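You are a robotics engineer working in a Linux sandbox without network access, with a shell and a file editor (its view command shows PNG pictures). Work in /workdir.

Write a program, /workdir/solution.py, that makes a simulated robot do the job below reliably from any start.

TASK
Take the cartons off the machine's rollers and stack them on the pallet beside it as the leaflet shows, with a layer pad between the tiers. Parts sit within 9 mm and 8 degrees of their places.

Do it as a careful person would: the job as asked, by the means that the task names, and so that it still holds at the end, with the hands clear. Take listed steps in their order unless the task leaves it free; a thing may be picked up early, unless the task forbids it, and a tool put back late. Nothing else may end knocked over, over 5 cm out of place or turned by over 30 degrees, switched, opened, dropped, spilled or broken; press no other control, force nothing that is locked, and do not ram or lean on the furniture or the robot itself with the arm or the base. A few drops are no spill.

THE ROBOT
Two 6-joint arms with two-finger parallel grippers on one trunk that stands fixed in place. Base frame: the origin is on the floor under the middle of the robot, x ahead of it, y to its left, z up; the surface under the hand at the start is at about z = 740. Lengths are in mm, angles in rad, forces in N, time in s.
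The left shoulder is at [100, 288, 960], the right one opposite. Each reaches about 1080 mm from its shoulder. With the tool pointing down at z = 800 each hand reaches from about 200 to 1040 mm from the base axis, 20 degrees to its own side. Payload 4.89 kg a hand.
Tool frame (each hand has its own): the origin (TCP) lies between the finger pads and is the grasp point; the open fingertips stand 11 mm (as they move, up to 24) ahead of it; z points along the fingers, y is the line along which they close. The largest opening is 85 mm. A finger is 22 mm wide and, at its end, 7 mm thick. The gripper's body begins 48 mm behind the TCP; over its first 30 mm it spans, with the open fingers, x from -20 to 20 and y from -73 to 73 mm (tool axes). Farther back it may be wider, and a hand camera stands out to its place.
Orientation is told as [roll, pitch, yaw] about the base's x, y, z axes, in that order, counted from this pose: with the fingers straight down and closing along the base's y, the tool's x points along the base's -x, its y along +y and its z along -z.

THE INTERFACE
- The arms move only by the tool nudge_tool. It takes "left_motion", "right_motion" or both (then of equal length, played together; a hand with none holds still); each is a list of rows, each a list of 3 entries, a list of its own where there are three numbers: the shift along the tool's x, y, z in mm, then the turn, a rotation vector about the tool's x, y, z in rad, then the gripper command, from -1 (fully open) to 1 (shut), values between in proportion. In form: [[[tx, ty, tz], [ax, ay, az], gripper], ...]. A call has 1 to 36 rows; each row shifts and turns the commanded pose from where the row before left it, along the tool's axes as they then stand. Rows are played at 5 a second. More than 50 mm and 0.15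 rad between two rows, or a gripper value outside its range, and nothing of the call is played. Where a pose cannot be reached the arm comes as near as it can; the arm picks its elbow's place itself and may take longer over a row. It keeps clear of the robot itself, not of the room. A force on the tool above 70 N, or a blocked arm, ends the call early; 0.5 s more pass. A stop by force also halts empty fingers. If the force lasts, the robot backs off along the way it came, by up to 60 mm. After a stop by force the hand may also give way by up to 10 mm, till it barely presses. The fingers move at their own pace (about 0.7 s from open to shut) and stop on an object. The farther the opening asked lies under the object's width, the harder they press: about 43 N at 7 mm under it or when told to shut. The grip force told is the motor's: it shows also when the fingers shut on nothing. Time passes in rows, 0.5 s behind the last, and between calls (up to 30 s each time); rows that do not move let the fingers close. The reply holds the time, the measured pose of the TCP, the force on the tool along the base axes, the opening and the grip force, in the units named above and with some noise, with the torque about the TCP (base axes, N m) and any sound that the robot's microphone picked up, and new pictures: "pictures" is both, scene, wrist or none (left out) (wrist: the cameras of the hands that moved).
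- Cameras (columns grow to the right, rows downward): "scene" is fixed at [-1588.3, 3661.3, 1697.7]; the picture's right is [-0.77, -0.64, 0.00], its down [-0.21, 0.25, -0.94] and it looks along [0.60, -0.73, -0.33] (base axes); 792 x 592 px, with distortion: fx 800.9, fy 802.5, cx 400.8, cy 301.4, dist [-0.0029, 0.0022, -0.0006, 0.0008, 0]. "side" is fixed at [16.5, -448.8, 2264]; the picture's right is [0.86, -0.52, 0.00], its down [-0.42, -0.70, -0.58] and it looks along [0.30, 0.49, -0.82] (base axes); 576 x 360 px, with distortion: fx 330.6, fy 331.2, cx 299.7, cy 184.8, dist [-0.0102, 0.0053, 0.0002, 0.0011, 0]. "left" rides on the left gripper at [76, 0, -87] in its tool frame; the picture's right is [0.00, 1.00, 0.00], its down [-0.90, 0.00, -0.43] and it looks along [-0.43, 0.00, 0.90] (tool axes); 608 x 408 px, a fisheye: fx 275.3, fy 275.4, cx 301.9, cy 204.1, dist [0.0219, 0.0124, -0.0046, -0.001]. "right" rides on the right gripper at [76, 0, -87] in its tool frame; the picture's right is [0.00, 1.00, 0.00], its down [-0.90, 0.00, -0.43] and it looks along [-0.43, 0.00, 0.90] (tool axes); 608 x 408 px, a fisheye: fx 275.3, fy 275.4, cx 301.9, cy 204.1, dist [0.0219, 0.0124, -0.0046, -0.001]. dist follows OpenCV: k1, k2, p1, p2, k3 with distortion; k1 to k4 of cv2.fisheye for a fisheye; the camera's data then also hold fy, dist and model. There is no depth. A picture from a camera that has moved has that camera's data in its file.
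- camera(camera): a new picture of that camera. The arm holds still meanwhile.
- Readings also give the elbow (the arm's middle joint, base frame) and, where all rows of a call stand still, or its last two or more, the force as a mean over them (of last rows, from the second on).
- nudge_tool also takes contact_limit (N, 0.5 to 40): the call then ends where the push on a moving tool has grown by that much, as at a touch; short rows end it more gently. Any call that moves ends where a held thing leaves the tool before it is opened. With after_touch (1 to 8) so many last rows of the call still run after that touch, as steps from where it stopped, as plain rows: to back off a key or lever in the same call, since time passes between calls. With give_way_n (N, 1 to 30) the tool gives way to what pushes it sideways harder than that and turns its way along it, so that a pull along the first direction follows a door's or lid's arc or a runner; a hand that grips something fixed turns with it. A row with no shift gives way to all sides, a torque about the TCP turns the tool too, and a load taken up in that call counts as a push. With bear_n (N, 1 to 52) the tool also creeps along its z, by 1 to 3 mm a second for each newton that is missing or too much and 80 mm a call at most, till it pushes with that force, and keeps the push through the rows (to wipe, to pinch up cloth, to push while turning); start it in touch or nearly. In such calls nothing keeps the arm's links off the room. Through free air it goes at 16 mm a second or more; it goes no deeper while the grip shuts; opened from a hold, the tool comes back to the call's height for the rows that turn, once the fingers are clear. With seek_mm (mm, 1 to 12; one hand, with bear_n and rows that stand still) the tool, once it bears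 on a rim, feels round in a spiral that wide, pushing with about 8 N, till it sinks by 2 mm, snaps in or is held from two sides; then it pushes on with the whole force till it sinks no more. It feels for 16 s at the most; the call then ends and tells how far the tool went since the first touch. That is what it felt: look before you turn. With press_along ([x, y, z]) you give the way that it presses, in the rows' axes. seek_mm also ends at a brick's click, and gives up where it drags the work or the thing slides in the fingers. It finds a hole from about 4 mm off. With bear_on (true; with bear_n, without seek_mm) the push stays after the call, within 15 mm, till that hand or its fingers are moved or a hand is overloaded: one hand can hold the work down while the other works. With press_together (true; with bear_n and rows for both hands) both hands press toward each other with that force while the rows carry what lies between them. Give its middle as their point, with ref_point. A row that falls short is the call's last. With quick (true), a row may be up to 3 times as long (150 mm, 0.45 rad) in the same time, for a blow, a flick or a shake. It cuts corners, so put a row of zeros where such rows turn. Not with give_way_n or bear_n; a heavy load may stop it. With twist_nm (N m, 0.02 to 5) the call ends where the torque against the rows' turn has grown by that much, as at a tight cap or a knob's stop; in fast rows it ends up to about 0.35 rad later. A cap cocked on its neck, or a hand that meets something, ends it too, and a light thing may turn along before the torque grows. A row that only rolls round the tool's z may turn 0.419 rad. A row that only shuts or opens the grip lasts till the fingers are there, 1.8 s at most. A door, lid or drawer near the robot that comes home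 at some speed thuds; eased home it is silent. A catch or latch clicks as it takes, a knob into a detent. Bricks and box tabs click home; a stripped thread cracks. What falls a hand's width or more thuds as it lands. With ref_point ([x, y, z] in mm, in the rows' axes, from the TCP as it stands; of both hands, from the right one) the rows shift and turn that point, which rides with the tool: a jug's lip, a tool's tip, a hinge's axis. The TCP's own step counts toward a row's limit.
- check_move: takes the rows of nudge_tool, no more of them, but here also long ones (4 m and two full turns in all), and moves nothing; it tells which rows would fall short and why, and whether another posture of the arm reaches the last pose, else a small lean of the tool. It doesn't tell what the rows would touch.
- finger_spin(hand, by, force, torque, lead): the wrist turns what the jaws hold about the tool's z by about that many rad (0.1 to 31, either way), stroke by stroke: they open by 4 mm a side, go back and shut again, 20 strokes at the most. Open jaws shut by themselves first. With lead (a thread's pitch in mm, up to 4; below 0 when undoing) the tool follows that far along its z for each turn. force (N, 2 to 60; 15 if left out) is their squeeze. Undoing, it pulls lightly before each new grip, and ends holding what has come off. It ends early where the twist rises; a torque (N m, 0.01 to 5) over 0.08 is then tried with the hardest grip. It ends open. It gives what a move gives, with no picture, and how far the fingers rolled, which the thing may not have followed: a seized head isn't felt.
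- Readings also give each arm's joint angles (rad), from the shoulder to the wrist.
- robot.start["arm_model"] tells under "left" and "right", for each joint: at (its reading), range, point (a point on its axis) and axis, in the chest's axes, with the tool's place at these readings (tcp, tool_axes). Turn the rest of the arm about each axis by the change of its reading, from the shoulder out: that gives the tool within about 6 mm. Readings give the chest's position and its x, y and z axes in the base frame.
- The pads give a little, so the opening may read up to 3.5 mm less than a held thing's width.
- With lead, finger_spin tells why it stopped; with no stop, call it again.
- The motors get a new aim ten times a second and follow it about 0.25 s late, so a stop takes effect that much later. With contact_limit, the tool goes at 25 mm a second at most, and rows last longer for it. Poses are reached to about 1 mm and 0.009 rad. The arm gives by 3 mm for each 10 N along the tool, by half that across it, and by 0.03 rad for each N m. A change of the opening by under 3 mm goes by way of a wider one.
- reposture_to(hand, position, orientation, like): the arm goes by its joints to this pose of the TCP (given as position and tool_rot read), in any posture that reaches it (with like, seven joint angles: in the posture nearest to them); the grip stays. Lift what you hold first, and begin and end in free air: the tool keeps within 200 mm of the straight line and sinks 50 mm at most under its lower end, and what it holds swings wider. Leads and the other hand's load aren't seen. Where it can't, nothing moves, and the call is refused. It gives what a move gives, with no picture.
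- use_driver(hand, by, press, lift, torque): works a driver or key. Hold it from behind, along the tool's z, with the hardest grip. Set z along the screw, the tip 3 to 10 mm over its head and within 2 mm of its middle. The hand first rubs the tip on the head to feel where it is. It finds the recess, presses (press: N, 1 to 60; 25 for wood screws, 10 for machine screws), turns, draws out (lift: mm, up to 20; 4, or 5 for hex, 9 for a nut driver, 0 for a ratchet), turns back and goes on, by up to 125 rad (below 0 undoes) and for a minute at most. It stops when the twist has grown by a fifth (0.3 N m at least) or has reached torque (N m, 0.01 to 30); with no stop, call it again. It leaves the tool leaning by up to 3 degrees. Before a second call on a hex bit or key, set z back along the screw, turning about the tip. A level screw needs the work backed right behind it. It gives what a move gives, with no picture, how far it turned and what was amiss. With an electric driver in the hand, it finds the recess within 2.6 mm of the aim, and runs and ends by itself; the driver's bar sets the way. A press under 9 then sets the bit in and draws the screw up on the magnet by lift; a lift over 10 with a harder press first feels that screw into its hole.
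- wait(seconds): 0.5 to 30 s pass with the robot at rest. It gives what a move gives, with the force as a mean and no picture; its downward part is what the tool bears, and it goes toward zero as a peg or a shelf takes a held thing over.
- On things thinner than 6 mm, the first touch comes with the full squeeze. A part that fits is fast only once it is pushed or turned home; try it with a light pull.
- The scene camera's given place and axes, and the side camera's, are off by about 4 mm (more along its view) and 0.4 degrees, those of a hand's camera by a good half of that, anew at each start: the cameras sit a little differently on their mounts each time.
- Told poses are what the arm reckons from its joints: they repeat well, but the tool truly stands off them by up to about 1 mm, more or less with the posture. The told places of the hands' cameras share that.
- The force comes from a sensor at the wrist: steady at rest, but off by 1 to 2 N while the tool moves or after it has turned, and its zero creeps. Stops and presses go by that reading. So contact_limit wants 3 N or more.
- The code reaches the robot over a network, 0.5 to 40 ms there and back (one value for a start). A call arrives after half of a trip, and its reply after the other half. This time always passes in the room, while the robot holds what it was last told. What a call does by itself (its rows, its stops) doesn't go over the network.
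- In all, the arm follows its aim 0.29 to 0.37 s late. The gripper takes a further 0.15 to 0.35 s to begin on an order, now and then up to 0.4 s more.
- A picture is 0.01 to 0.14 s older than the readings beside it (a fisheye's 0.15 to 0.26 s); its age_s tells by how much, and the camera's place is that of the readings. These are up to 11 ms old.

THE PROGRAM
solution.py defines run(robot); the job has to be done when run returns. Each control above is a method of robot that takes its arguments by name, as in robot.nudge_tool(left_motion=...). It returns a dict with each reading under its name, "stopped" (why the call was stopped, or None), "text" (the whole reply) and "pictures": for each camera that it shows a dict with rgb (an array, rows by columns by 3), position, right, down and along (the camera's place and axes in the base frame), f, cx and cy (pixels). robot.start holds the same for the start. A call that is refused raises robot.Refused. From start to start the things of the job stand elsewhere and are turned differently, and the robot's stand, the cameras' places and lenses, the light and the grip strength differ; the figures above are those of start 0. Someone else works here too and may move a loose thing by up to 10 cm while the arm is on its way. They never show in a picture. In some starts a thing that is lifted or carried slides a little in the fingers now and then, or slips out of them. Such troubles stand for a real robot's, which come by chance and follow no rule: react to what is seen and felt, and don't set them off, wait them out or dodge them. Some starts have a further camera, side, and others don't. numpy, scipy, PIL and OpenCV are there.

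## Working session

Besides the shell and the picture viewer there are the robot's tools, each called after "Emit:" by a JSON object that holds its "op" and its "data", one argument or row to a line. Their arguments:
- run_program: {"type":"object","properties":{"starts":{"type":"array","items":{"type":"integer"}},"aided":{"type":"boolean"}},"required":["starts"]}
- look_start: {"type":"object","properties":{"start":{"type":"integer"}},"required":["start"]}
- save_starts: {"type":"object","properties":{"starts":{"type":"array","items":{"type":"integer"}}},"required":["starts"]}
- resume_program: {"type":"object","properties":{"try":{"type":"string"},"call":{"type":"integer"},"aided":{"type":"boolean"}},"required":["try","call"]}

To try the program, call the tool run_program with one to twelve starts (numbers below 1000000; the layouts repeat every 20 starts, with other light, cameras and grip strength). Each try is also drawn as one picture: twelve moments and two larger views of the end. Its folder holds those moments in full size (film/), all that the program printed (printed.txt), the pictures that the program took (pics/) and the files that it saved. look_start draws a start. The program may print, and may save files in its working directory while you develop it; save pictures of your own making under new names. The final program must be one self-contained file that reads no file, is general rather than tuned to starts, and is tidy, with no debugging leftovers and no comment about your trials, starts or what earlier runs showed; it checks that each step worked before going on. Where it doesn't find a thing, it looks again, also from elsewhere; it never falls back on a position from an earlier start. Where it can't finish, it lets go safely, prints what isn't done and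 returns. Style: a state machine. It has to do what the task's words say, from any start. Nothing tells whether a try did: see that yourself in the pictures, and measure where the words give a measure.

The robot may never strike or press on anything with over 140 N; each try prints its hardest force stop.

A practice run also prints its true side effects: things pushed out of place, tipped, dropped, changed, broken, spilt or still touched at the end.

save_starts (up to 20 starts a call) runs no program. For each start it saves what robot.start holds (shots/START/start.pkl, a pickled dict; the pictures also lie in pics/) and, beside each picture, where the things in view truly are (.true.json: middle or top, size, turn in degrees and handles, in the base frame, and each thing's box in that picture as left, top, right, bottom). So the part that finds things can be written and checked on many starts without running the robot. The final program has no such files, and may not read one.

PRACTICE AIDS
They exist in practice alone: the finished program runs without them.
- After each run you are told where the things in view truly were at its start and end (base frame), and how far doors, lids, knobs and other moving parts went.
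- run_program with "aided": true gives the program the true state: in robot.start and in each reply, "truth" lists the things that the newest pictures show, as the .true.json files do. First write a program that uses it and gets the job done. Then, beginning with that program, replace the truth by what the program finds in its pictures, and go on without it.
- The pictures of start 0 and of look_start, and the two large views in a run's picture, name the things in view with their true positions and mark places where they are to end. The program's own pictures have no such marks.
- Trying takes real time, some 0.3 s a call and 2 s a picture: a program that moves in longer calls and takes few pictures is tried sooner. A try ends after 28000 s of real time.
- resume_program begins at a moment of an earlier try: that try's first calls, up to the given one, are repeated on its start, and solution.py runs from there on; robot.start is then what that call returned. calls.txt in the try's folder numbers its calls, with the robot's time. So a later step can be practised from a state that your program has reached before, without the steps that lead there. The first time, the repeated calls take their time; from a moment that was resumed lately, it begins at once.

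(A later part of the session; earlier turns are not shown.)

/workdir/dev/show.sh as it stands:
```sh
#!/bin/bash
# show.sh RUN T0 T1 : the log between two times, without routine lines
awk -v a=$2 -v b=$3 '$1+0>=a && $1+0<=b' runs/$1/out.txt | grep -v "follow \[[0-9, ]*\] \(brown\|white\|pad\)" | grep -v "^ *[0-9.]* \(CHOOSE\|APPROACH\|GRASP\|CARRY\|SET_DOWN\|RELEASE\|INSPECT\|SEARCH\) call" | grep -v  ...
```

```bash
cd /workdir; bash dev/show.sh 022_start164 285 560 175 | head -40; echo ....; bash dev/show.sh 022_start166 520 900 175 | head -50
```

```text
 286.7   hold 41 0.6 [-0.5 -0.  27.9] pitch -0.0 err [ 1.   0.5 -0.1] yaw 0.4 tilt 0/0
 290.7 FORCED DROP 4 pad [ 54.1 -82.2 872.8] yaw -180 tilt 19
 292.0 >> The pad slipped out of the fingers.
 292.0 RECOVER call 187 cpu 50
 311.8   search [42, 43, 44, 45] pad ('32.1', 'pad [  53.9 -143.4  789.2] yaw -91 tilt 32', 'cl 0.67/67', 'err [-0.1  6.4 -6.8] yaw 0.5 tilt 32/33')
 311.8 CHECK_LAYER call 205 cpu 58
 324.7   plan right pad [ -85.1 -296.8  741.5] yaw 88 tilt 0 hold [-0.  0. 28.] open 50.0 lean 0.00 0.00 yaw -0.04 0.00 -> pad [-100.  -350.   741.5] yaw 90 tilt 0
 337.4   hold 48 1.0 [-0.6  0.5 27.6] pitch 0.5 err [0.3 0.5 0.1] yaw -0.6 tilt 0/0
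 340.9   hold 49 0.4 [-0.6  0.8 27.8] pitch 0.5 err [0.2 1.1 1.7] yaw -0.1 tilt 0/1
 348.1   plan right pad [-100.2 -351.3  741.5] yaw 90 tilt 0 hold [ 0.  0. 28.] open 50.0 lean 0.00 0.00 yaw 0.01 0.00 -> pad [-140.  -350.   741.5] yaw 90 tilt 0
 357.7   hold 52 0.6 [-0.4 -0.1 27.7] pitch -0.3 err [-0.  -0.2  0.1] yaw 0.3 tilt 0/0
 361.1   hold 53 0.6 [-0.5  0.1 27.3] pitch -0.2 err [ 0.2 -0.3  0.4] yaw 0.0 tilt 0/0
 368.2   plan right pad [-140.  -350.1  741.5] yaw 90 tilt 0 hold [ 0.  0. 28.] open 50.0 lean 0.00 0.00 yaw 0.01 0.00 -> pad [-100.  -350.   741.5] yaw 90 tilt 0
 378.4   hold 56 1.0 [-0.8  0.4 28.2] pitch 0.2 err [0.2 0.7 0. ] yaw 0.4 tilt 0/0
 381.7   hold 57 0.3 [-1.   0.4 28.1] pitch 0.0 err [ 0.   0.1 -0.2] yaw 0.3 tilt 0/0
 388.6   plan right pad [ -99.9 -350.6  741.5] yaw 90 tilt 0 hold [ 0.  0. 28.] open 50.0 lean 0.00 0.00 yaw 0.01 0.00 -> pad [ -60.  -350.   741.5] yaw 90 tilt 0
 398.6   hold 60 0.7 [-0.3  0.3 27.8] pitch 0.1 err [0.4 0.6 0.1] yaw 0.3 tilt 0/0
 401.8   hold 61 0.4 [-0.3  0.4 27.5] pitch -0.1 err [ 0.8  0.4 -0.1] yaw 0.3 tilt 0/0
 408.7   plan right pad [ -60.5 -350.2  741.5] yaw 90 tilt 0 hold [ 0.  0. 28.] open 50.0 lean 0.00 0.00 yaw 0.01 0.00 -> pad [-100.  -350.   741.5] yaw 90 tilt 0
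 418.0   hold 64 0.4 [-0.1 -0.2 28. ] pitch -0.2 err [ 0.8 -0.1 -0.1] yaw 0.3 tilt 0/0
 421.3   hold 65 0.9 [-0.4 -0.5 27.3] pitch -0.5 err [ 0.1 -0.5  0.7] yaw 0.2 tilt 0/0
 428.3   plan right pad [-100.2 -349.3  741.5] yaw 90 tilt 0 hold [ 0.  0. 28.] open 50.0 lean 0.00 0.00 yaw 0.01 0.00 -> pad [-140.  -350.   741.5] yaw 90 tilt 0
 437.4   hold 68 0.5 [ 0.1 -0.3 27.7] pitch -0.2 err [ 0.4 -0.5  0.1] yaw 0.3 tilt 0/0
 440.6   hold 69 0.5 [ 0.2  0.1 27.7] pitch -0.1 err [0.8 0.3 1.3] yaw 0.4 tilt 0/0
 447.6   plan right pad [-140.  -350.5  741.5] yaw 90 tilt 0 hold [ 0.  0. 28.] open 50.0 lean 0.00 0.00 yaw 0.01 0.00 -> pad [-100.  -350.   741.5] yaw 90 tilt 0
 457.8   hold 72 0.4 [ 0.3 -0.3 27.9] pitch 0.2 err [ 0.2 -0.3  0.1] yaw 0.4 tilt 0/0
 461.0   hold 73 0.4 [ 0.1  0.  27.8] pitch 0.1 err [ 0.6  0.5 -0.1] yaw 0.3 tilt 0/0
 468.0   plan right pad [ -99.5 -350.2  741.5] yaw 90 tilt 0 hold [ 0. -0. 28.] open 50.0 lean 0.00 0.00 yaw 0.01 0.00 -> pad [ -60.  -350.   741.5] yaw 90 tilt 0
 477.9   hold 76 0.7 [-0.3 -0.1 28.1] pitch -0.0 err [ 0.9 -0.4  0.1] yaw -0.6 tilt 0/0
 481.1   hold 77 0.8 [-0.1  0.2 27.5] pitch -0.1 err [0.5 0.6 0.4] yaw -0.6 tilt 0/0
 488.2   plan right pad [ -59.6 -350.5  741.5] yaw 90 tilt 0 hold [-0.  0. 28.] open 50.0 lean 0.00 0.00 yaw 0.01 0.00 -> pad [ -20.  -350.   741.5] yaw 90 tilt 0
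 498.3   hold 80 0.2 [-0.1 -0.1 28. ] pitch 0.1 err [ 0.9 -0.2  0.5] yaw -0.7 tilt 0/0
 501.5   hold 81 0.4 [-0.2 -0.2 27.8] pitch -0.3 err [ 0.7 -0.4  1.1] yaw -0.7 tilt 0/0
 508.4   plan right pad [ -19.7 -349.6  741.5] yaw 90 tilt 0 hold [ 0.  0. 28.] open 50.0 lean 0.00 0.00 yaw 0.01 0.00 -> pad [  20.  -350.   741.5] yaw 90 tilt 0
 518.3   hold 84 0.9 [-0.3 -0.2 27.5] pitch -0.6 err [ 0.7 -0.4  0.1] yaw -0.6 tilt 1/0
 521.5   hold 85 0.5 [ 0.  -0.4 27.2] pitch -0.5 err [ 0.4 -0.3  1.6] yaw -0.7 tilt 0/1
 528.6   plan right pad [  20.9 -349.5  741.5] yaw 90 tilt 0 hold [ 0.  0. 28.] open 50.0 lean 0.00 0.00 yaw -0.00 0.00 -> pad [  60.  -350.   741.5] yaw 90 tilt 0
 538.5   hold 88 0.7 [-0.6  0.3 28.1] pitch 0.1 err [0.6 0.  0. ] yaw 0.0 tilt 0/0
 541.6   hold 89 0.4 [-0.7  0.5 28.1] pitch -0.3 err [ 0.6 -0.  -0. ] yaw -0.6 tilt 0/0
 548.6   plan right pad [  59.7 -350.7  741.5] yaw 90 tilt 0 hold [ 0. -0. 28.] open 50.0 lean 0.00 0.00 yaw 0.01 0.00 -> pad [  20.  -350.   741.5] yaw 90 tilt 0
....
 523.0 FORCED DROP 8 brown [-23.   56.9 925.7] yaw 173 tilt 22
 524.3 >> The brown carton slipped out of the fingers.
 524.3 RECOVER call 342 cpu 90
 543.5   search [76, 77, 78, 79] brown carton ('32.5', 'brown [-23.6  58.  876.6] yaw 174 tilt 27', 'cl 0.66/76', 'err [-0.7 -0.9  0.6] yaw -0.1 tilt 27/28')
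 543.5   plan left brown [-23.5  58.1 876.7] yaw 174 tilt 27 hold [14.   0.  10.4] open 68.0 lean 0.45 0.03 yaw -0.11 -0.00 -> brown [-27.  57. 853.] yaw 180 tilt 0
 577.8   search [81, 82, 83, 84] brown carton ('17.0', 'brown [ 56.9  26.1 854.4] yaw 89 tilt 1', 'cl 0.58/48', 'err [-0.2 -1.   1.4] yaw 0.0 tilt 1/0')
 577.8   plan left brown [-22.7  58.  877.1] yaw 174 tilt 28 hold [14.  0. 10.] open 68.0 lean 0.48 0.00 yaw -0.11 -0.00 -> brown [-27.  57. 853.] yaw 180 tilt 0
 612.0   search [86, 87, 88, 89] brown carton ('16.7', 'brown [ 56.4  24.9 856. ] yaw 89 tilt 1', 'cl 0.60/46', 'err [-0.7 -2.2  3. ] yaw 0.1 tilt 1/0')
 612.0   plan left brown [-22.8  57.9 877.1] yaw 174 tilt 28 hold [14.  0. 10.] open 68.0 lean 0.48 0.00 yaw -0.11 -0.00 -> brown [-27.  57. 853.] yaw 180 tilt 0
 635.9   hold 91 1.0 [14.5 -0.3 10.7] pitch 0.2 err [-0.6 -0.2  0.4] yaw -0.2 tilt 28/27
 640.7   hold 92 0.7 [15.  -0.6 10.5] pitch 0.1 err [-0.6 -0.7  1.5] yaw -0.2 tilt 0/0
 649.9 CHECK_LAYER call 418 cpu 128
 658.6   plan right pad [  84.  -304.9  741.5] yaw -79 tilt 0 hold [ 0.  0. 28.] open 50.0 lean 0.00 0.00 yaw 0.19 -0.00 -> pad [  60.  -260.   741.5] yaw -90 tilt 0
 671.4   hold 96 0.7 [ 0.6 -0.1 28.2] pitch -0.1 err [-0.3 -0.2 -0.1] yaw 0.2 tilt 0/0
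 674.6   hold 97 0.6 [ 0.3 -0.5 28.1] pitch 0.1 err [-0.9 -0.7  0.4] yaw -0.3 tilt 0/0
 681.6   plan right pad [  61.1 -259.8  741.5] yaw -90 tilt 0 hold [-0.  0. 28.] open 50.0 lean 0.00 0.00 yaw 0.01 -0.00 -> pad [  20.  -260.   741.5] yaw -90 tilt 0
 691.4   hold 100 1.0 [-0.5 -0.7 28. ] pitch 0.4 err [-0.6 -0.7  0.1] yaw 0.3 tilt 0/0
 694.9   hold 101 0.6 [-0.  -0.6 28.4] pitch 0.6 err [-1.2 -1.   1.4] yaw 0.2 tilt 0/1
 702.1   plan right pad [  20.6 -259.4  741.5] yaw -90 tilt 0 hold [ 0.  0. 28.] open 50.0 lean 0.00 0.00 yaw -0.01 -0.00 -> pad [  60.  -260.   741.5] yaw -90 tilt 0
 711.6   hold 104 0.8 [ 0.1  0.4 28.6] pitch -0.4 err [-0.   0.3 -0.2] yaw -0.1 tilt 0/0
 715.1   hold 105 1.0 [-0.2 -0.5 28.5] pitch -0.1 err [-0.5 -0.3  0.9] yaw -0.2 tilt 0/1
 722.4   plan right pad [  60.4 -259.8  741.5] yaw -90 tilt 0 hold [ 0. -0. 28.] open 50.0 lean 0.00 0.00 yaw -0.01 -0.00 -> pad [  20.  -260.   741.5] yaw -90 tilt 0
 731.9   hold 108 1.1 [ 0.4 -0.7 28.1] pitch 0.6 err [-0.3 -0.6 -0. ] yaw -0.2 tilt 1/0
 735.4   hold 109 0.2 [ 0.4 -0.7 27.9] pitch 0.6 err [-0.4 -0.6  1.3] yaw -0.2 tilt 0/0
 742.4   plan right pad [  20.7 -259.6  741.5] yaw -90 tilt 0 hold [ 0.  0. 28.] open 50.0 lean 0.00 0.00 yaw -0.00 -0.00 -> pad [  60.  -260.   741.5] yaw -90 tilt 0
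 752.4   hold 112 0.8 [ 0.4 -0.4 28.2] pitch -0.3 err [-0.3 -0.7 -0.1] yaw -0.1 tilt 0/0
 755.8   hold 113 0.6 [-0.1 -0.5 27.9] pitch -0.4 err [-0.3 -0.5  1.7] yaw -0.1 tilt 0/1
 763.1   plan right pad [  60.3 -260.   741.5] yaw -90 tilt 0 hold [ 0.  0. 28.] open 50.0 lean 0.00 0.00 yaw -0.00 -0.00 -> pad [  20.  -260.   741.5] yaw -90 tilt 0
 772.6   hold 116 0.9 [ 0.6  0.4 27.7] pitch -0.3 err [-0.3 -0.2  0.1] yaw -0.1 tilt 1/0
 776.2   hold 117 0.7 [ 0.9 -0.1 27.8] pitch 0.2 err [-0.8 -0.5  1.4] yaw 0.3 tilt 1/1
 783.4   plan right pad [  20.2 -260.2  741.5] yaw -90 tilt 0 hold [-0. -0. 28.] open 50.0 lean 0.00 0.00 yaw 0.00 -0.00 -> pad [  60.  -260.   741.5] yaw -90 tilt 0
 793.0   hold 120 1.1 [-0.4 -0.7 28.3] pitch 0.7 err [-0.5 -0.9  0. ] yaw -0.1 tilt 1/0
 796.4   hold 121 0.4 [-0.  -0.7 28.2] pitch 0.7 err [-0.8 -1.4  1.4] yaw -0.0 tilt 0/1
 803.5   plan right pad [  60.5 -259.7  741.5] yaw -90 tilt 0 hold [ 0.  0. 28.] open 50.0 lean 0.00 0.00 yaw 0.00 -0.00 -> pad [  20.  -260.   741.5] yaw -90 tilt 0
 813.0   hold 124 0.7 [-0.3 -0.4 27.8] pitch 0.4 err [-0.1 -0.9  0.1] yaw -0.1 tilt 0/0
 816.4   hold 125 0.5 [-0.  -0.3 28.1] pitch 0.5 err [-0.4 -0.9  1.1] yaw -0.0 tilt 0/0
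 823.3   plan right pad [  20.6 -259.9  741.5] yaw -90 tilt 0 hold [ 0.  0. 28.] open 50.0 lean 0.00 0.00 yaw 0.00 -0.00 -> pad [  60.  -260.   741.5] yaw -90 tilt 0
 833.5   hold 128 0.4 [-0.2 -0.3 27.9] pitch -0.0 err [-0.1 -0.7 -0.1] yaw 0.1 tilt 0/0
 837.0   hold 129 0.2 [-0.2 -0.2 27.8] pitch -0.1 err [-0.3 -0.1  0.2] yaw 0.1 tilt 0/0
 844.0   plan right pad [  60.9 -260.1  741.5] yaw -90 tilt 0 hold [ 0.  0. 28.] open 50.0 lean 0.00 0.00 yaw -0.00 -0.00 -> pad [  20.  -260.   741.5] yaw -90 tilt 0
 853.6   hold 132 1.1 [ 0.3  0.3 28.4] pitch -0.8 err [-0.8 -0.2 -0.1] yaw 0.2 tilt 1/0
 857.0   hold 133 1.3 [ 0.5 -0.5 28. ] pitch 0.2 err [-0.8 -0.5  0.8] yaw 0.1 tilt 1/0
 864.1   plan right pad [  20.7 -259.6  741.5] yaw -90 tilt 0 hold [ 0.  0. 28.] open 50.0 lean 0.00 0.00 yaw -0.01 -0.00 -> pad [  60.  -260.   741.5] yaw -90 tilt 0
 873.5   hold 136 0.8 [ 0.  -0.3 28.1] pitch -0.2 err [-0.2 -0.7 -0.1] yaw -0.4 tilt 0/0
 876.9   hold 137 0.4 [ 0.3 -0.  28.2] pitch -0.3 err [-0.6 -0.4  0.5] yaw 0.1 tilt 1/0
 884.1   plan right pad [  60.  -260.5  741.5] yaw -90 tilt 0 hold [ 0.  0. 28.] open 50.0 lean 0.00 0.00 yaw -0.01 -0.00 -> pad [  20.  -260.   741.5] yaw -90 tilt 0
 893.6   hold 140 0.5 [ 0.2  0.2 28. ] pitch -0.4 err [-0.8  0.   0.1] yaw -0.2 tilt 0/0
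 897.1   hold 141 0.7 [ 0.2 -0.3 27.7] pitch 0.1 err [-0.6 -0.3  1.1] yaw -0.2 tilt 0/0
```

```bash
cd /workdir; bash dev/show.sh 022_start179 475 1010 170 | grep -v "  hold" | head -60; grep -n "nudge" runs/022_start179/calls.txt | awk '$2>670 && $2<695' | cut -c1-150
```

```text
 478.3 FORCED DROP 7 brown [ 20.3 130.5 835.7] yaw 180 tilt 0
 479.5 >> The brown carton slipped out of the fingers.
 479.5 RECOVER call 321 cpu 82
 497.5   search [72, 73, 74, 75] brown carton ('42.3', 'brown [ 19.9 132.5 774. ] yaw -180 tilt 13', 'cl 0.59/126', 'err [-0.6 -0.5  1. ] yaw -0.9 tilt 13/12')
 514.0   plan left brown [ 19.9 132.5 773.9] yaw -180 tilt 13 hold [  5.3 -85.9  26.5] open 18.0 lean 0.00 0.00 yaw -1.55 -1.55 -> brown [-173.   132.5  773.9] yaw -180 t
 522.3 SHOVE call 343 cpu 96
 551.4   search [77, 78, 79, 80] brown carton ('41.2', 'brown [-17.7 133.5 764. ] yaw 2 tilt 0', 'cl 0.61/119', 'err [-0.2  0.5  0. ] yaw -0.3 tilt 0/0')
 567.5   plan left brown [-17.7 133.5 764. ] yaw 2 tilt 0 hold [  7.  -85.8  36.4] open 18.0 lean 0.00 0.00 yaw -1.54 -1.54 -> brown [-173.   133.5  764. ] yaw 2 tilt 0 [
 575.3 SHOVE call 367 cpu 110
 603.0   search [82, 83, 84, 85] brown carton ('37.5', 'brown [-18.3 134.5 764. ] yaw 3 tilt 0', 'cl 0.57/121', 'err [-0.8 -0.5  0. ] yaw 0.1 tilt 0/0')
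 619.0   plan left brown [-18.2 134.6 764. ] yaw 3 tilt 0 hold [ 0.  30.  48.4] open 18.0 lean 0.00 0.00 yaw -1.52 -1.52 -> brown [-175.   106.7  764. ] yaw 3 tilt 0 [-4.
 626.8 DRAG call 391 cpu 124
 656.1   search [87, 88, 89, 90] brown carton ('37.6', 'brown [-18.3 135.  764. ] yaw -177 tilt 0', 'cl 0.58/121', 'err [-0.7  0.   0. ] yaw -0.1 tilt 0/0')
 671.8   plan left brown [-18.3 135.  764. ] yaw -177 tilt 0 hold [ 10.3 -85.6  36.4] open 18.0 lean 0.00 0.00 yaw -1.52 -1.52 -> brown [-173.  135.  764.] yaw -177 tilt 
 679.9 SHOVE call 415 cpu 137
 688.2 STOPPED stopped in row 1 (left hand): the held thing left the tool; the commanded pose is now the measured one
 688.2 >> The left arm stopped: stopped in row 1 (left hand): the held thing left the tool; the commanded pose is now the measured one
 688.2 RECOVER call 418 cpu 137
 711.1   search [92, 93, 94, 95] brown carton ('40.9', 'brown [-18.4 135.  764. ] yaw -177 tilt 0', 'cl 0.60/122', 'err [-0.8 -0.   0. ] yaw 0.0 tilt 0/0')
 727.8   plan left brown [-18.4 135.  764. ] yaw -177 tilt 0 hold [  0.  -30.   48.4] open 18.0 lean 0.00 0.00 yaw 1.62 1.62 -> brown [-175.   106.6  764. ] yaw -177 tilt
 735.5 DRAG call 441 cpu 152
 761.0   search [97, 98, 99, 100] brown carton ('39.3', 'brown [-18.3 135.2 764. ] yaw -177 tilt 0', 'cl 0.60/120', 'err [-0.7  0.2  0. ] yaw -0.2 tilt 0/0')
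 777.6   plan left brown [-18.3 135.3 764. ] yaw -177 tilt 0 hold [ 10.6 -85.6  36.4] open 18.0 lean 0.00 0.00 yaw -1.52 -1.52 -> brown [-173.   135.3  764. ] yaw -177 ti
 785.7 SHOVE call 465 cpu 166
 794.2 STOPPED stopped in row 1 (left hand): the held thing left the tool; the commanded pose is now the measured one
 794.2 >> The left arm stopped: stopped in row 1 (left hand): the held thing left the tool; the commanded pose is now the measured one
 794.2 RECOVER call 468 cpu 166
 816.0   search [102, 103, 104, 105] brown carton ('42.5', 'brown [-18.9 134.3 765.2] yaw 3 tilt 0', 'cl 0.62/119', 'err [-1.4 -0.7  1.2] yaw 0.2 tilt 0/0')
 832.3   plan left brown [-18.9 134.3 765.2] yaw 3 tilt 0 hold [16.9 30.  47.6] open 18.0 lean 0.25 0.25 yaw -1.52 -1.52 -> brown [-175.   106.7  765.2] yaw 3 tilt 0 [-4.
 840.2 DRAG call 491 cpu 180
 869.6   search [107, 108, 109, 110] brown carton ('41.0', 'brown [-18.6 135.  764. ] yaw -177 tilt 0', 'cl 0.61/121', 'err [-1. -0.  0.] yaw 0.2 tilt 0/0')
 886.1   plan left brown [-18.6 135.  764. ] yaw -177 tilt 0 hold [ 10.7 -85.5  36.4] open 18.0 lean 0.00 0.00 yaw -1.52 -1.52 -> brown [-173.  135.  764.] yaw -177 tilt 
 894.0 SHOVE call 515 cpu 194
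 903.4 STOPPED stopped in row 3 (left hand): the held thing left the tool; the commanded pose is now the measured one
 903.4 >> The left arm stopped: stopped in row 3 (left hand): the held thing left the tool; the commanded pose is now the measured one
 903.4 RECOVER call 519 cpu 194
 904.1 >> The left arm stopped: the hand did not get to its aim
 904.1 RECOVER call 520 cpu 194
 906.2 >> The left arm stopped: the hand did not get to its aim
 906.2 RECOVER call 523 cpu 194
 927.2   search [112, 113, 114, 115] brown carton ('38.6', 'brown [-15.9 134.5 764. ] yaw -177 tilt 0', 'cl 0.59/120', 'err [-0.3 -0.5  0. ] yaw 0.3 tilt 0/0')
 945.0   plan left brown [-15.8 134.5 764. ] yaw -177 tilt 0 hold [-16.9 -30.   47.6] open 18.0 lean 0.25 0.25 yaw 1.63 1.63 -> brown [-175.1  106.8  764. ] yaw -177 tilt
 953.0 DRAG call 546 cpu 210
 978.8   search [117, 118, 119, 120] brown carton ('50.2', 'brown [-164.7  121.1  764. ] yaw 18 tilt 0', 'cl 0.58/139', 'err [-0.2  0.2  0. ] yaw -0.0 tilt 0/0')
 978.8   plan left brown [-164.7  121.1  764. ] yaw 18 tilt 0 hold [-14.  -0.  21.] open 58.0 lean 0.00 0.00 yaw 0.31 -1.57 -> brown [ 57.  27. 853.] yaw -90 tilt 0
412:412 671.8 s nudge_tool
413:413 678.9 s nudge_tool
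416:416 683.9 s nudge_tool
417:417 686.7 s nudge_tool
418:418 688.2 s nudge_tool
419:419 689.7 s nudge_tool
421:421 691.7 s nudge_tool
```

```bash
cd /workdir; awk '$1+0>=735 && $1+0<=830' runs/022_start161/out.txt | grep -v follow | cut -c1-230; echo ...;  awk '$1+0>=268 && $1+0<=400' runs/022_start174/out.txt | grep -v "follow\|call\|dz"| cut -c1-200; echo ...; awk '$1+0>=225 && $1+0<=300' runs/022_start175/out.txt | grep -v "follow\|call\|dz"| cut -c1-200
```

```text
 738.3   search [106, 107, 108, 109] white carton ('19.1', 'white [-62.6 146.1 810.7] yaw 89 tilt 137', 'cl 0.58/56', 'err [-0.2 -0.2  1.7] yaw -0.6 tilt 137/137')
 738.3 CHOOSE call 495 cpu 122
 751.6   plan left white [-62.6 146.1 810.7] yaw 89 tilt 137 hold [-0. -0. 27.] open 68.0 lean 0.15 0.66 yaw -1.58 0.00 -> white [-140. -215.  795.] yaw -180 tilt 90
 751.6 APPROACH call 497 cpu 122
 758.5 GRASP call 500 cpu 122
 765.6   hold 111 1.1 [ 0.1 -0.5 27.9] pitch 52.1 err [-0.9  0.   1. ] yaw -0.4 tilt 137/137
 765.6 CARRY call 505 cpu 124
 774.0   hold 112 1.8 [ 1.3 -0.5 29.1] pitch 52.3 err [-1.1 -0.6  0.8] yaw 78.2 tilt 90/90
 774.0   target white [-140. -215.  795.] yaw -180 tilt 90 lean 0.66
 774.0 SET_DOWN call 509 cpu 124
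 776.9   dz 0.7
 776.9 RELEASE call 510 cpu 124
 779.6 INSPECT call 512 cpu 124
 780.7 CHOOSE call 514 cpu 124
 780.7 SEARCH call 514 cpu 124
 782.0 >> The left arm stopped: the hand did not get to its aim
 782.0 RECOVER call 515 cpu 124
 784.8 CHOOSE call 518 cpu 124
 784.8 SEARCH call 518 cpu 124
 785.7 >> The left arm stopped: the hand did not get to its aim
 785.7 RECOVER call 519 cpu 124
 786.6 CHECK left hand would fall short: row 1 (row 1: joint 3 at its end (1 is at the shoulder); short by 44.0 mm and 0.0 rad; no clear posture reaches the last pose from here; it does with the tool turned by [-0
 788.2 CHOOSE call 523 cpu 124
 788.2 SEARCH call 523 cpu 124
 811.4   search [114, 115, 116, 117] white carton ('22.3', 'white [-139.  -215.   795.4] yaw 180 tilt 90', 'cl 0.55/72', 'err [-0.4 -0.3  0.4] yaw 90.0 tilt 90/90')
 811.4 CHOOSE call 540 cpu 133
 811.4 CHECK right hand would fall short: row 4 (row 4: the arm would meet the robot's body; short by 7.0 mm and 0.0 rad; another posture of the arm reaches the last pose)
 811.4   plan right white [-139.  -215.1  795.4] yaw 180 tilt 90 hold [ 9.5  0.  20.3] open 68.0 lean 0.75 0.83 yaw -0.00 0.00 -> white [-140. -215.  760.] yaw -180 tilt 0
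 811.4 APPROACH call 542 cpu 133
 825.1 GRASP call 545 cpu 133
...
 269.4   search [37, 38, 39, 40] brown carton ('28.2', 'brown [ 18.6  -0.6 845.2] yaw 179 tilt 31', 'cl 0.62/77', 'err [-0.7  1.3 -0.8] yaw 0.1 tilt 31/32')
 269.4   plan left brown [ 18.5  -0.5 845.2] yaw 179 tilt 32 hold [-13.6   0.   11.5] open 68.0 lean 0.30 0.25 yaw -0.02 -0.00 -> brown [ 27.  57. 802.] yaw 180 tilt 0
 296.0   hold 42 12.6 [-8.9  0.1 18.5] pitch 4.6 err [-2.8  1.3 -8.5] yaw 0.0 tilt 22/32
 302.0   hold 43 1.1 [-8.2  0.3 17.9] pitch 4.1 err [-6.5  0.5 -5.4] yaw -0.1 tilt 1/10
 302.0   target brown [-100. -215.  764.] yaw 180 tilt 0 lean 0.07
 305.3 >> The brown carton touched 6 mm early.
 307.2   hold 44 0.7 [-7.6  0.2 17.8] pitch 3.9 err [-6.8  0.8 -5.4] yaw -0.1 tilt 0/10
 310.5   hold 45 0.4 [-7.8  0.2 18.1] pitch 3.6 err [-6.8 -0.1 -6.6] yaw -0.1 tilt 0/10
 310.5   target brown [-100. -215.  764.] yaw 180 tilt 0 lean 0.06
 313.7 >> The brown carton touched 6 mm early.
 315.6   hold 46 0.4 [-7.6  0.  17.9] pitch 4.0 err [-5.9  0.1 -5.8] yaw -0.1 tilt 0/10
 318.9   hold 47 0.5 [-7.5  0.2 17.7] pitch 3.5 err [-6.3  0.2 -5.7] yaw -0.1 tilt 0/10
 318.9   target brown [-100. -215.  764.] yaw 180 tilt 0 lean 0.06
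 322.2 >> The brown carton touched 6 mm early.
 324.1   hold 48 2.0 [-9.1  0.  18.9] pitch 3.4 err [-4.8  0.1 -7.1] yaw -0.6 tilt 0/10
 327.9   hold 49 0.9 [-8.4  0.2 18.5] pitch 3.3 err [-5.9  0.4 -7. ] yaw -0.1 tilt 0/10
 327.9   target brown [-100. -215.  764.] yaw 180 tilt 0 lean 0.06
 331.2 >> The brown carton touched 5 mm early.
 333.3   hold 50 0.6 [-8.6  0.4 18.2] pitch 3.8 err [-5.9  1.1 -6.5] yaw -0.1 tilt 0/10
 336.7   hold 51 0.9 [-9.2  0.2 18.7] pitch 4.1 err [-4.8  0.5 -6.2] yaw -0.1 tilt 0/9
 336.7   target brown [-100. -215.  764.] yaw 180 tilt 0 lean 0.07
 345.3 >> The left arm stopped: the hand did not get to its aim
 346.6 CHECK left hand would fall short: row 1 (row 1: joint 3 at its end (1 is at the shoulder); short by 9.0 mm and 0.0 rad; no clear posture reaches the last pose from here; it does with the tool t
 371.2   search [53, 54, 55, 56] brown carton ('61.8', 'brown [ -93.4 -216.   767. ] yaw 0 tilt 0', 'cl 0.65/142', 'err [-0.3  0.2  0. ] yaw 0.1 tilt 0/0')
 371.2   plan right brown [ -93.4 -216.   767. ] yaw 0 tilt 0 hold [-14.   0.  10.] open 68.0 lean 0.00 0.00 yaw 0.00 -0.00 -> brown [ 27.  57. 802.] yaw -0 tilt 0
 395.5   hold 58 1.0 [-13.7   0.5   9.4] pitch -0.2 err [-0.3 -0.2  1.1] yaw -0.1 tilt 0/0
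...
 226.9   plan left brown [-161.3  121.3  765.3] yaw -72 tilt 90 hold [-10.4  -0.   24.4] open 60.0 lean 0.75 0.83 yaw 0.31 -1.57 -> brown [-160.  610.  795.] yaw 0 tilt 90
 241.7   hold 28 1.7 [-10.6   0.8  23.3] pitch 41.5 err [-1.   1.1  1.2] yaw 71.4 tilt 90/90
 249.9   hold 29 2.6 [-8.5 -0.5 22.8] pitch 41.1 err [-0.4 -0.7  2.7] yaw -72.1 tilt 90/90
 249.9   target brown [-160.  610.  795.] yaw 0 tilt 90 lean 0.85
 253.0 >> The brown carton touched 4 mm early.
 254.9   hold 30 0.2 [-8.7 -0.6 22.9] pitch 41.0 err [-0.3 -0.1  2.7] yaw -57.1 tilt 90/89
 258.0   hold 31 0.6 [-9.1 -0.7 22.6] pitch 40.7 err [-0.6 -1.   2.8] yaw -55.0 tilt 90/89
 258.0   target brown [-160.  610.  795.] yaw 0 tilt 90 lean 0.86
 261.1 >> The brown carton touched 4 mm early.
 263.0   hold 32 1.4 [-8.2 -1.1 22.9] pitch 41.6 err [-1.6  0.1  3.3] yaw -45.8 tilt 90/89
 266.1   hold 33 0.2 [-8.2 -1.2 22.9] pitch 41.8 err [-1.2 -0.2  3.3] yaw -10.3 tilt 90/89
 266.1   target brown [-160.  610.  795.] yaw 0 tilt 90 lean 0.84
 269.2 >> The brown carton touched 4 mm early.
 271.1   hold 34 2.9 [-7.2 -0.9 24.8] pitch 43.8 err [-0.6  1.6  3. ] yaw 2.1 tilt 90/89
 274.6   hold 35 1.4 [-6.9 -1.2 25.6] pitch 44.8 err [-1.4  2.8  2.6] yaw 57.8 tilt 90/88
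 274.6   target brown [-160.  610.  795.] yaw 0 tilt 90 lean 0.79
 277.7 >> The brown carton touched 4 mm early.
 279.6   hold 36 5.2 [-9.1 -1.5 23.3] pitch 40.5 err [-1.6  0.3  2.2] yaw 67.0 tilt 90/89
 283.0   hold 37 5.8 [-8.3 -1.4 23.8] pitch 34.6 err [-1.5  0.2  2.3] yaw 67.9 tilt 90/89
 283.0 >> The brown carton has slid in the fingers.
 286.8   hold 38 9.6 [-7.4  0.1 24.9] pitch 44.1 err [-0.4  0.9  3.1] yaw -78.8 tilt 88/89
 286.8   target brown [-160.  640.  795.] yaw 0 tilt 90 lean 0.80
```

```bash
cd /workdir && wc -l src/*.py && cat src/a_model.py src/b_hand.py
```

```text
  234 src/a_model.py
   81 src/b_hand.py
  379 src/c_vision.py
  313 src/d_world.py
  138 src/e_arm.py
  283 src/f_plan.py
  439 src/g_job.py
 1867 total
"""Stack the cartons from the rollers on the pallet: three pinwheel tiers with a layer pad between.

Lengths are in mm, angles in rad. A pose is a 4 x 4 matrix; most helpers also take stacks of them.
The hand cameras find and follow every part by fitting a model of its edges to the pictures.
"""
import collections
import enum
import functools
import itertools

import cv2
import numpy as np
from scipy.spatial.transform import Rotation

RNG = np.random.default_rng(0)

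# ---------------------------------------------------------------- geometry


def pose(position=(0, 0, 0), turn=(0, 0, 0)):
    """Pose from a position and a rotation vector."""
    position, turn = np.broadcast_arrays(np.asarray(position, float), np.asarray(turn, float))
    result = np.zeros(position.shape[:-1] + (4, 4))
    rotation = Rotation.from_rotvec(turn.reshape(-1, 3).copy()).as_matrix()
    result[..., :3, :3] = rotation.reshape(turn.shape + (3,))
    result[..., :3, 3] = position
    result[..., 3, 3] = 1
    return result


def level(x, y, z, yaw=0.0):
    """Pose that is turned about the vertical only."""
    x, y, z, yaw = np.broadcast_arrays(x, y, z, yaw)
    return pose(np.stack([x, y, z], -1), np.stack([0 * yaw, 0 * yaw, yaw], -1))


def shifted(frame, shift):
    return pose(shift) @ frame


def turned(frame, turn):
    """The frame turned about its own origin by a rotation vector in base axes."""
    result = pose(turn=turn) @ frame
    result[..., :3, 3] = frame[..., :3, 3]
    return result


def inverse(frame):
    return np.linalg.inv(frame)


def apply(frame, points):
    return points @ np.swapaxes(frame[..., :3, :3], -1, -2) + frame[..., None, :3, 3]


def place(frame):
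    return frame[..., :3, 3]


def unit(vectors):
    return vectors / np.maximum(np.linalg.norm(vectors, axis=-1, keepdims=True), 1e-9)


def distance(a, b):
    return np.linalg.norm(place(a) - place(b), axis=-1)


def turn_between(a, b):
    """Rotation vector, in a's axes, that leads from a to b."""
    return Rotation.from_matrix(a[:3, :3].T @ b[:3, :3]).as_rotvec()


def yaw_of(frame):
    return np.arctan2(-frame[..., 0, 1], frame[..., 1, 1])


def tilt_of(frame):
    return np.arccos(np.clip(frame[..., 2, 2], -1, 1))


def wrap(angle, period=2 * np.pi):
    return (angle + period / 2) % period - period / 2


def between(a, b, step, angle):
    """Evenly spaced poses that lead from a to b; b is the last of them."""
    turn = turn_between(a, b)
    count = max(1, int(np.ceil(max(distance(a, b) / step, np.linalg.norm(turn) / angle))))
    share = np.arange(1, count + 1)[:, None] / count
    result = a @ pose(turn=share * turn)
    result[:, :3, 3] = place(a) + share * (place(b) - place(a))
    return result


def grid(*axes):
    return np.stack(np.meshgrid(*axes, indexing='ij'), -1).reshape(-1, len(axes)).astype(float)


class Box:
    """A solid block, given by two opposite corners in a frame."""

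    def __init__(self, low, high, frame=np.eye(4)):
        low, high = np.asarray(low, float), np.asarray(high, float)
        self.half = np.abs(high - low) / 2
        self.frame = frame @ pose((low + high) / 2)
        self.key = self.frame.tobytes() + self.half.tobytes()

    def moved(self, frame):
        return Box(-self.half, self.half, frame @ self.frame)

    def gap(self, points):
        """Distance of each point from the block, below zero inside it."""
        excess = np.abs((points - place(self.frame)) @ self.frame[:3, :3]) - self.half
        return np.linalg.norm(np.maximum(excess, 0), axis=-1) + np.minimum(excess.max(-1), 0)

    def hit(self, origins, directions):
        """Length of each ray up to the block, infinite where it misses."""
        origins = ((origins - place(self.frame)) @ self.frame[:3, :3]).astype(np.float32)
        directions = directions @ self.frame[:3, :3].astype(np.float32) + np.float32(1e-9)
        enter, leave = -np.inf, np.inf
        for k, half in enumerate(self.half.tolist()):
            a = (-half - origins[..., k]) / directions[..., k]
            b = (half - origins[..., k]) / directions[..., k]
            enter, leave = np.maximum(enter, np.minimum(a, b)), np.minimum(leave, np.maximum(a, b))
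        return np.where((enter <= leave) & (enter > 0), enter, np.inf)

    def skin(self, spacing):
        """Points all over the block's surface."""
        points = grid(*(np.linspace(-1, 1, 1 + int(np.ceil(2 * h / spacing))) for h in self.half))
        return apply(self.frame, points[np.abs(points).max(1) == 1] * self.half)


# ---------------------------------------------------------------- the parts and the station

# Kinds of line: a border between two colours, a thin dark line, and a dark line that stops half way.
EDGE, SEAM, SEAM_END = range(3)


class Shape:
    """A kind of part: its solid blocks, and the lines and plain spots that a camera sees on it.

    The origin is the middle of the main block, x runs along it and z is up.
    """

    def __init__(self, name, size, symmetry):
        self.name, self.half, self.symmetry = name, np.array(size) / 2, symmetry
        self.blocks = [Box(-self.half, self.half)]
        self.lines, self.spots = [], []
        self.landmarks = []                         # lines that may give the part away: from where to where
        self.tint = np.eye(3, dtype=np.float32)     # the colour differences that its edges are told by
        self.softness = 1.0                         # how wide such edges come out in a picture

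    def add_line(self, start, end, normals, weight=1.0, kind=EDGE, piece=28):
        """A line on the faces with these normals."""
        start, end = np.array(start, float), np.array(end, float)
        if weight >= 1 and kind != SEAM_END:
            self.landmarks += [(a, b) for a, b in ((start, end), (end, start)) if a[0] > 0]
        count = int(np.ceil(np.linalg.norm(end - start) / piece))
        for k in range(count):
            share = (k + np.linspace(0.14, 0.86, 4))[:, None] / count
            self.lines.append((start + share * (end - start), (normals * 2)[:2], weight, kind))

    def add_spots(self, points, normal, printed=False):
        self.spots += [(point, normal, printed) for point in points]

    def finish(self):
        self.line_points, self.line_normals, self.weight, self.kind = map(np.array, zip(*self.lines))
        self.spot_points, self.spot_normals, self.printed = map(np.array, zip(*self.spots))
        self.hull = np.concatenate([block.skin(19) for block in self.blocks])
        return self

    def samples(self):
        """The points along the lines, and the normals of the two faces at each."""
        return self.line_points.reshape(-1, 3), np.repeat(self.line_normals, 4, 0).swapaxes(0, 1)


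UP = np.array([0.0, 0.0, 1.0])
TAPE, ROUNDING = 8.75, 0.45     # half the tape's width; how far within a carton's block its edges show
KNOB_RADIUS, KNOB_HEIGHT = 10.0, 19.0


def carton_shape(name, height, tape_weight, label_weight):
    shape = Shape(name, (110, 50, height), np.pi)
    half, axis = shape.half, np.eye(3)
    for i, j, k in ((0, 1, 2), (1, 2, 0), (2, 0, 1)):
        for a, b in grid((-1, 1), (-1, 1)):
            middle = (half - ROUNDING) * (a * axis[j] + b * axis[k])
            shape.add_line(middle - half * axis[i], middle + half * axis[i], [a * axis[j], b * axis[k]])
    x, y, z = half
    shape.add_line((-x, 0, z), (x, 0, z), [UP], 2.0, SEAM)
    shape.add_spots(grid((-44, -15, 15, 44), (-17, 17), (z,)), UP)
    shape.add_spots(grid((-44, -15, 15, 44), (-17, 17), (-z,)), -UP)
    for side in (-1, 1):
        shape.add_line((-x, side * TAPE, z), (x, side * TAPE, z), [UP], tape_weight)
        shape.add_line((side * (x - 6.5), 0, z), (side * (x + 5.5), 0, z), [UP], 3.0, SEAM_END)
        shape.add_line((side * x, -TAPE, z - 15), (side * x, TAPE, z - 15), [side * axis[0]], tape_weight)
        shape.add_spots(grid((side * x,), (-14, 14), (-11, 4)), side * axis[0])
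        shape.add_spots(grid(side * np.array((24, 44)), (side * y,), (-10, 10)), side * axis[1])
        shape.add_spots(grid(side * np.array((-8, -30)), (side * y,), (-6, 6)), side * axis[1], True)
        label = np.array([(12.5, y, 13.2), (-44, y, 13.2), (-44, y, -13.2), (12.5, y, -13.2)]) * (side, side, 1)
        for k in range(4 if label_weight else 0):
            shape.add_line(label[k - 1], label[k], [side * axis[1]], label_weight)
    return shape.finish()


def pad_shape():
    shape = Shape('pad', (170, 170, 3), np.pi / 2)
    z = shape.half[2]
    shape.tint, shape.softness = np.array([(-0.5, 0.03), (0, 0.03), (0.5, 0.03)], np.float32), 2.0
    shape.blocks.append(Box((-KNOB_RADIUS, -KNOB_RADIUS, z), (KNOB_RADIUS, KNOB_RADIUS, z + KNOB_HEIGHT)))
    for k in range(4):
        start, end = apply(level(0, 0, z, k * np.pi / 2), np.array([(85, -75, 0), (85, 75, 0)]))
        shape.add_line(start, end, [UP], piece=30)
    shape.add_spots([p for p in grid((-70, 0, 70), (-70, 0, 70), (z,)) if p[:2].any()], UP)
    shape.add_spots(grid((-35, 35), (-35, 35), (z,)), UP)
    return shape.finish()


def pallet_shape():
    shape = Shape('pallet', (200, 200, 38), np.pi)
    z, boards = shape.half[2], 41.25 * np.arange(-2, 3)
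    for x in boards:
        for side in (-1, 1):
            shape.add_line((x + side * 17.5, -100, z), (x + side * 17.5, 100, z), [UP], piece=40)
            shape.add_line((x - 17.5, side * 100, z), (x + 17.5, side * 100, z), [UP], 2.0, piece=40)
    shape.add_spots(grid(boards, (-92, -40, 40, 92), (z,)), UP)
    return shape.finish()


BROWN, WHITE = carton_shape('brown carton', 48, 0.4, 1.0), carton_shape('white carton', 40, 0.8, 0.0)
PAD, PALLET = pad_shape(), pallet_shape()
TABLE_Z, PALLET_Z, ROLLERS_Z = 740.0, 778.0, 792.0
WALL_Y = -670.0                 # from the pallet's middle

# ---------------------------------------------------------------- the robot's build

FINGERS_DOWN = pose(turn=(0, np.pi, 0))
OPEN = 85.0


def tip_length(opening):
    """How far the fingertips stand ahead of the TCP."""
    return np.sqrt(57.5 ** 2 - (37 - (OPEN - opening) / 2) ** 2) - 33


def gripper_blocks(opening):
    """The fingers, their links and the palm, in the tool frame."""
    y, tip = opening / 2, tip_length(opening)
    blocks = [Box((-30, -40, -95), (30, 40, -63))]
    for s in (-1, 1):
        blocks += [Box((-11, s * y, tip - 6), (11, s * (y + 7), tip)),
                   Box((-11, s * y, tip - 38), (11, s * (y + 12), tip - 6)),
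                   Box((-13, s * (y + 3), tip - 55), (13, s * (y + 30), tip - 42))]
        for width, (y0, z0), (y1, z1) in ((19, (13, -77), (y + 7, tip - 44)),
                                          (13, (63, -84), (y + 25, tip - 50))):
            frame = pose((0, s * y0, z0), (-s * np.arctan2(y1 - y0, z1 - z0), 0, 0))
            blocks.append(Box((-width, -7, -5), (width, 7, np.hypot(y1 - y0, z1 - z0) + 5), frame))
    return blocks


def hand_points(opening):
    """Points all over the hand, with its camera and the wrist, in the tool frame."""
    behind = [Box((-20, -opening / 2 - 31, -78), (20, opening / 2 + 31, -48)),
              Box((-56, -20, -123), (-35, 20, -85)), Box((40, -20, -122), (104, 20, -80))]
    angle, z = grid(np.linspace(0, 2 * np.pi, 12, endpoint=False), np.arange(-240, -80, 22)).T
    return np.concatenate([block.skin(8 if block.half[0] < 12 else 16)
                           for block in gripper_blocks(opening) + behind]
                          + [np.stack([42 * np.cos(angle), 42 * np.sin(angle), z], -1)])


def stance(tool):
    """A tool pose as x, y, z, two leans and the yaw. Paths that are straight in these never wind up the wrist."""
    upright = tool @ FINGERS_DOWN
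    quaternion = Rotation.from_matrix(upright[:3, :3]).as_quat()
    yaw = wrap(2 * np.arctan2(quaternion[2], quaternion[3]))
    return np.r_[place(tool), turn_between(level(0, 0, 0, yaw), upright)[:2], yaw]


def tool_pose(stances):
    x, y, z, roll, pitch, yaw = np.moveaxis(np.asarray(stances, float), -1, 0)
    return level(x, y, z, yaw) @ pose(turn=np.stack([roll, pitch, 0 * yaw], -1)) @ FINGERS_DOWN


def lean_of(tools):
    return np.pi - tilt_of(tools)


def posture(side, tools):
    """Whether the arm (side 1: left, -1: right) reaches these tool poses, and where its wrist joints then are."""
    base = np.array([60.0, 420.0 * side, 960.0])
    wrist = place(tools) - 242 * tools[..., :3, 2] - base
    radius = np.maximum(np.hypot(wrist[..., 0], wrist[..., 1]), 135)
    heading = np.arctan2(wrist[..., 1], wrist[..., 0]) + side * np.arcsin(134 / radius)
    normal = np.stack([-np.sin(heading), np.cos(heading), 0 * heading], -1)
    link = np.cross(tools[..., :3, 2], normal)
    link /= np.maximum(np.linalg.norm(link, axis=-1, keepdims=True), 1e-6)
    forearm = wrist - 100 * link + 134 * side * normal
    span = np.linalg.norm(forearm, axis=-1)
    unwound = ((link * tools[..., :3, 0]).sum(-1) < np.cos(0.3)) & (np.abs(yaw_of(tools)) < 2.7)
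    off_trunk = np.linalg.norm((wrist + base)[..., :2], axis=-1) > 260
    joints = np.stack([wrist, wrist - 100 * link, forearm], -2) + base
    return (span > 150) & (span < 803) & unwound & off_trunk, joints


def approach_of(tools):
    """The steepest way down along which the open fingers slide past what lies between them."""
    closing = tools[..., :3, 1]
    way = closing * closing[..., 2:] - UP
    return way / np.linalg.norm(way, axis=-1, keepdims=True)


def backed_off(tool, length):
    return shifted(tool, -np.multiply.outer(length, approach_of(tool)))
```

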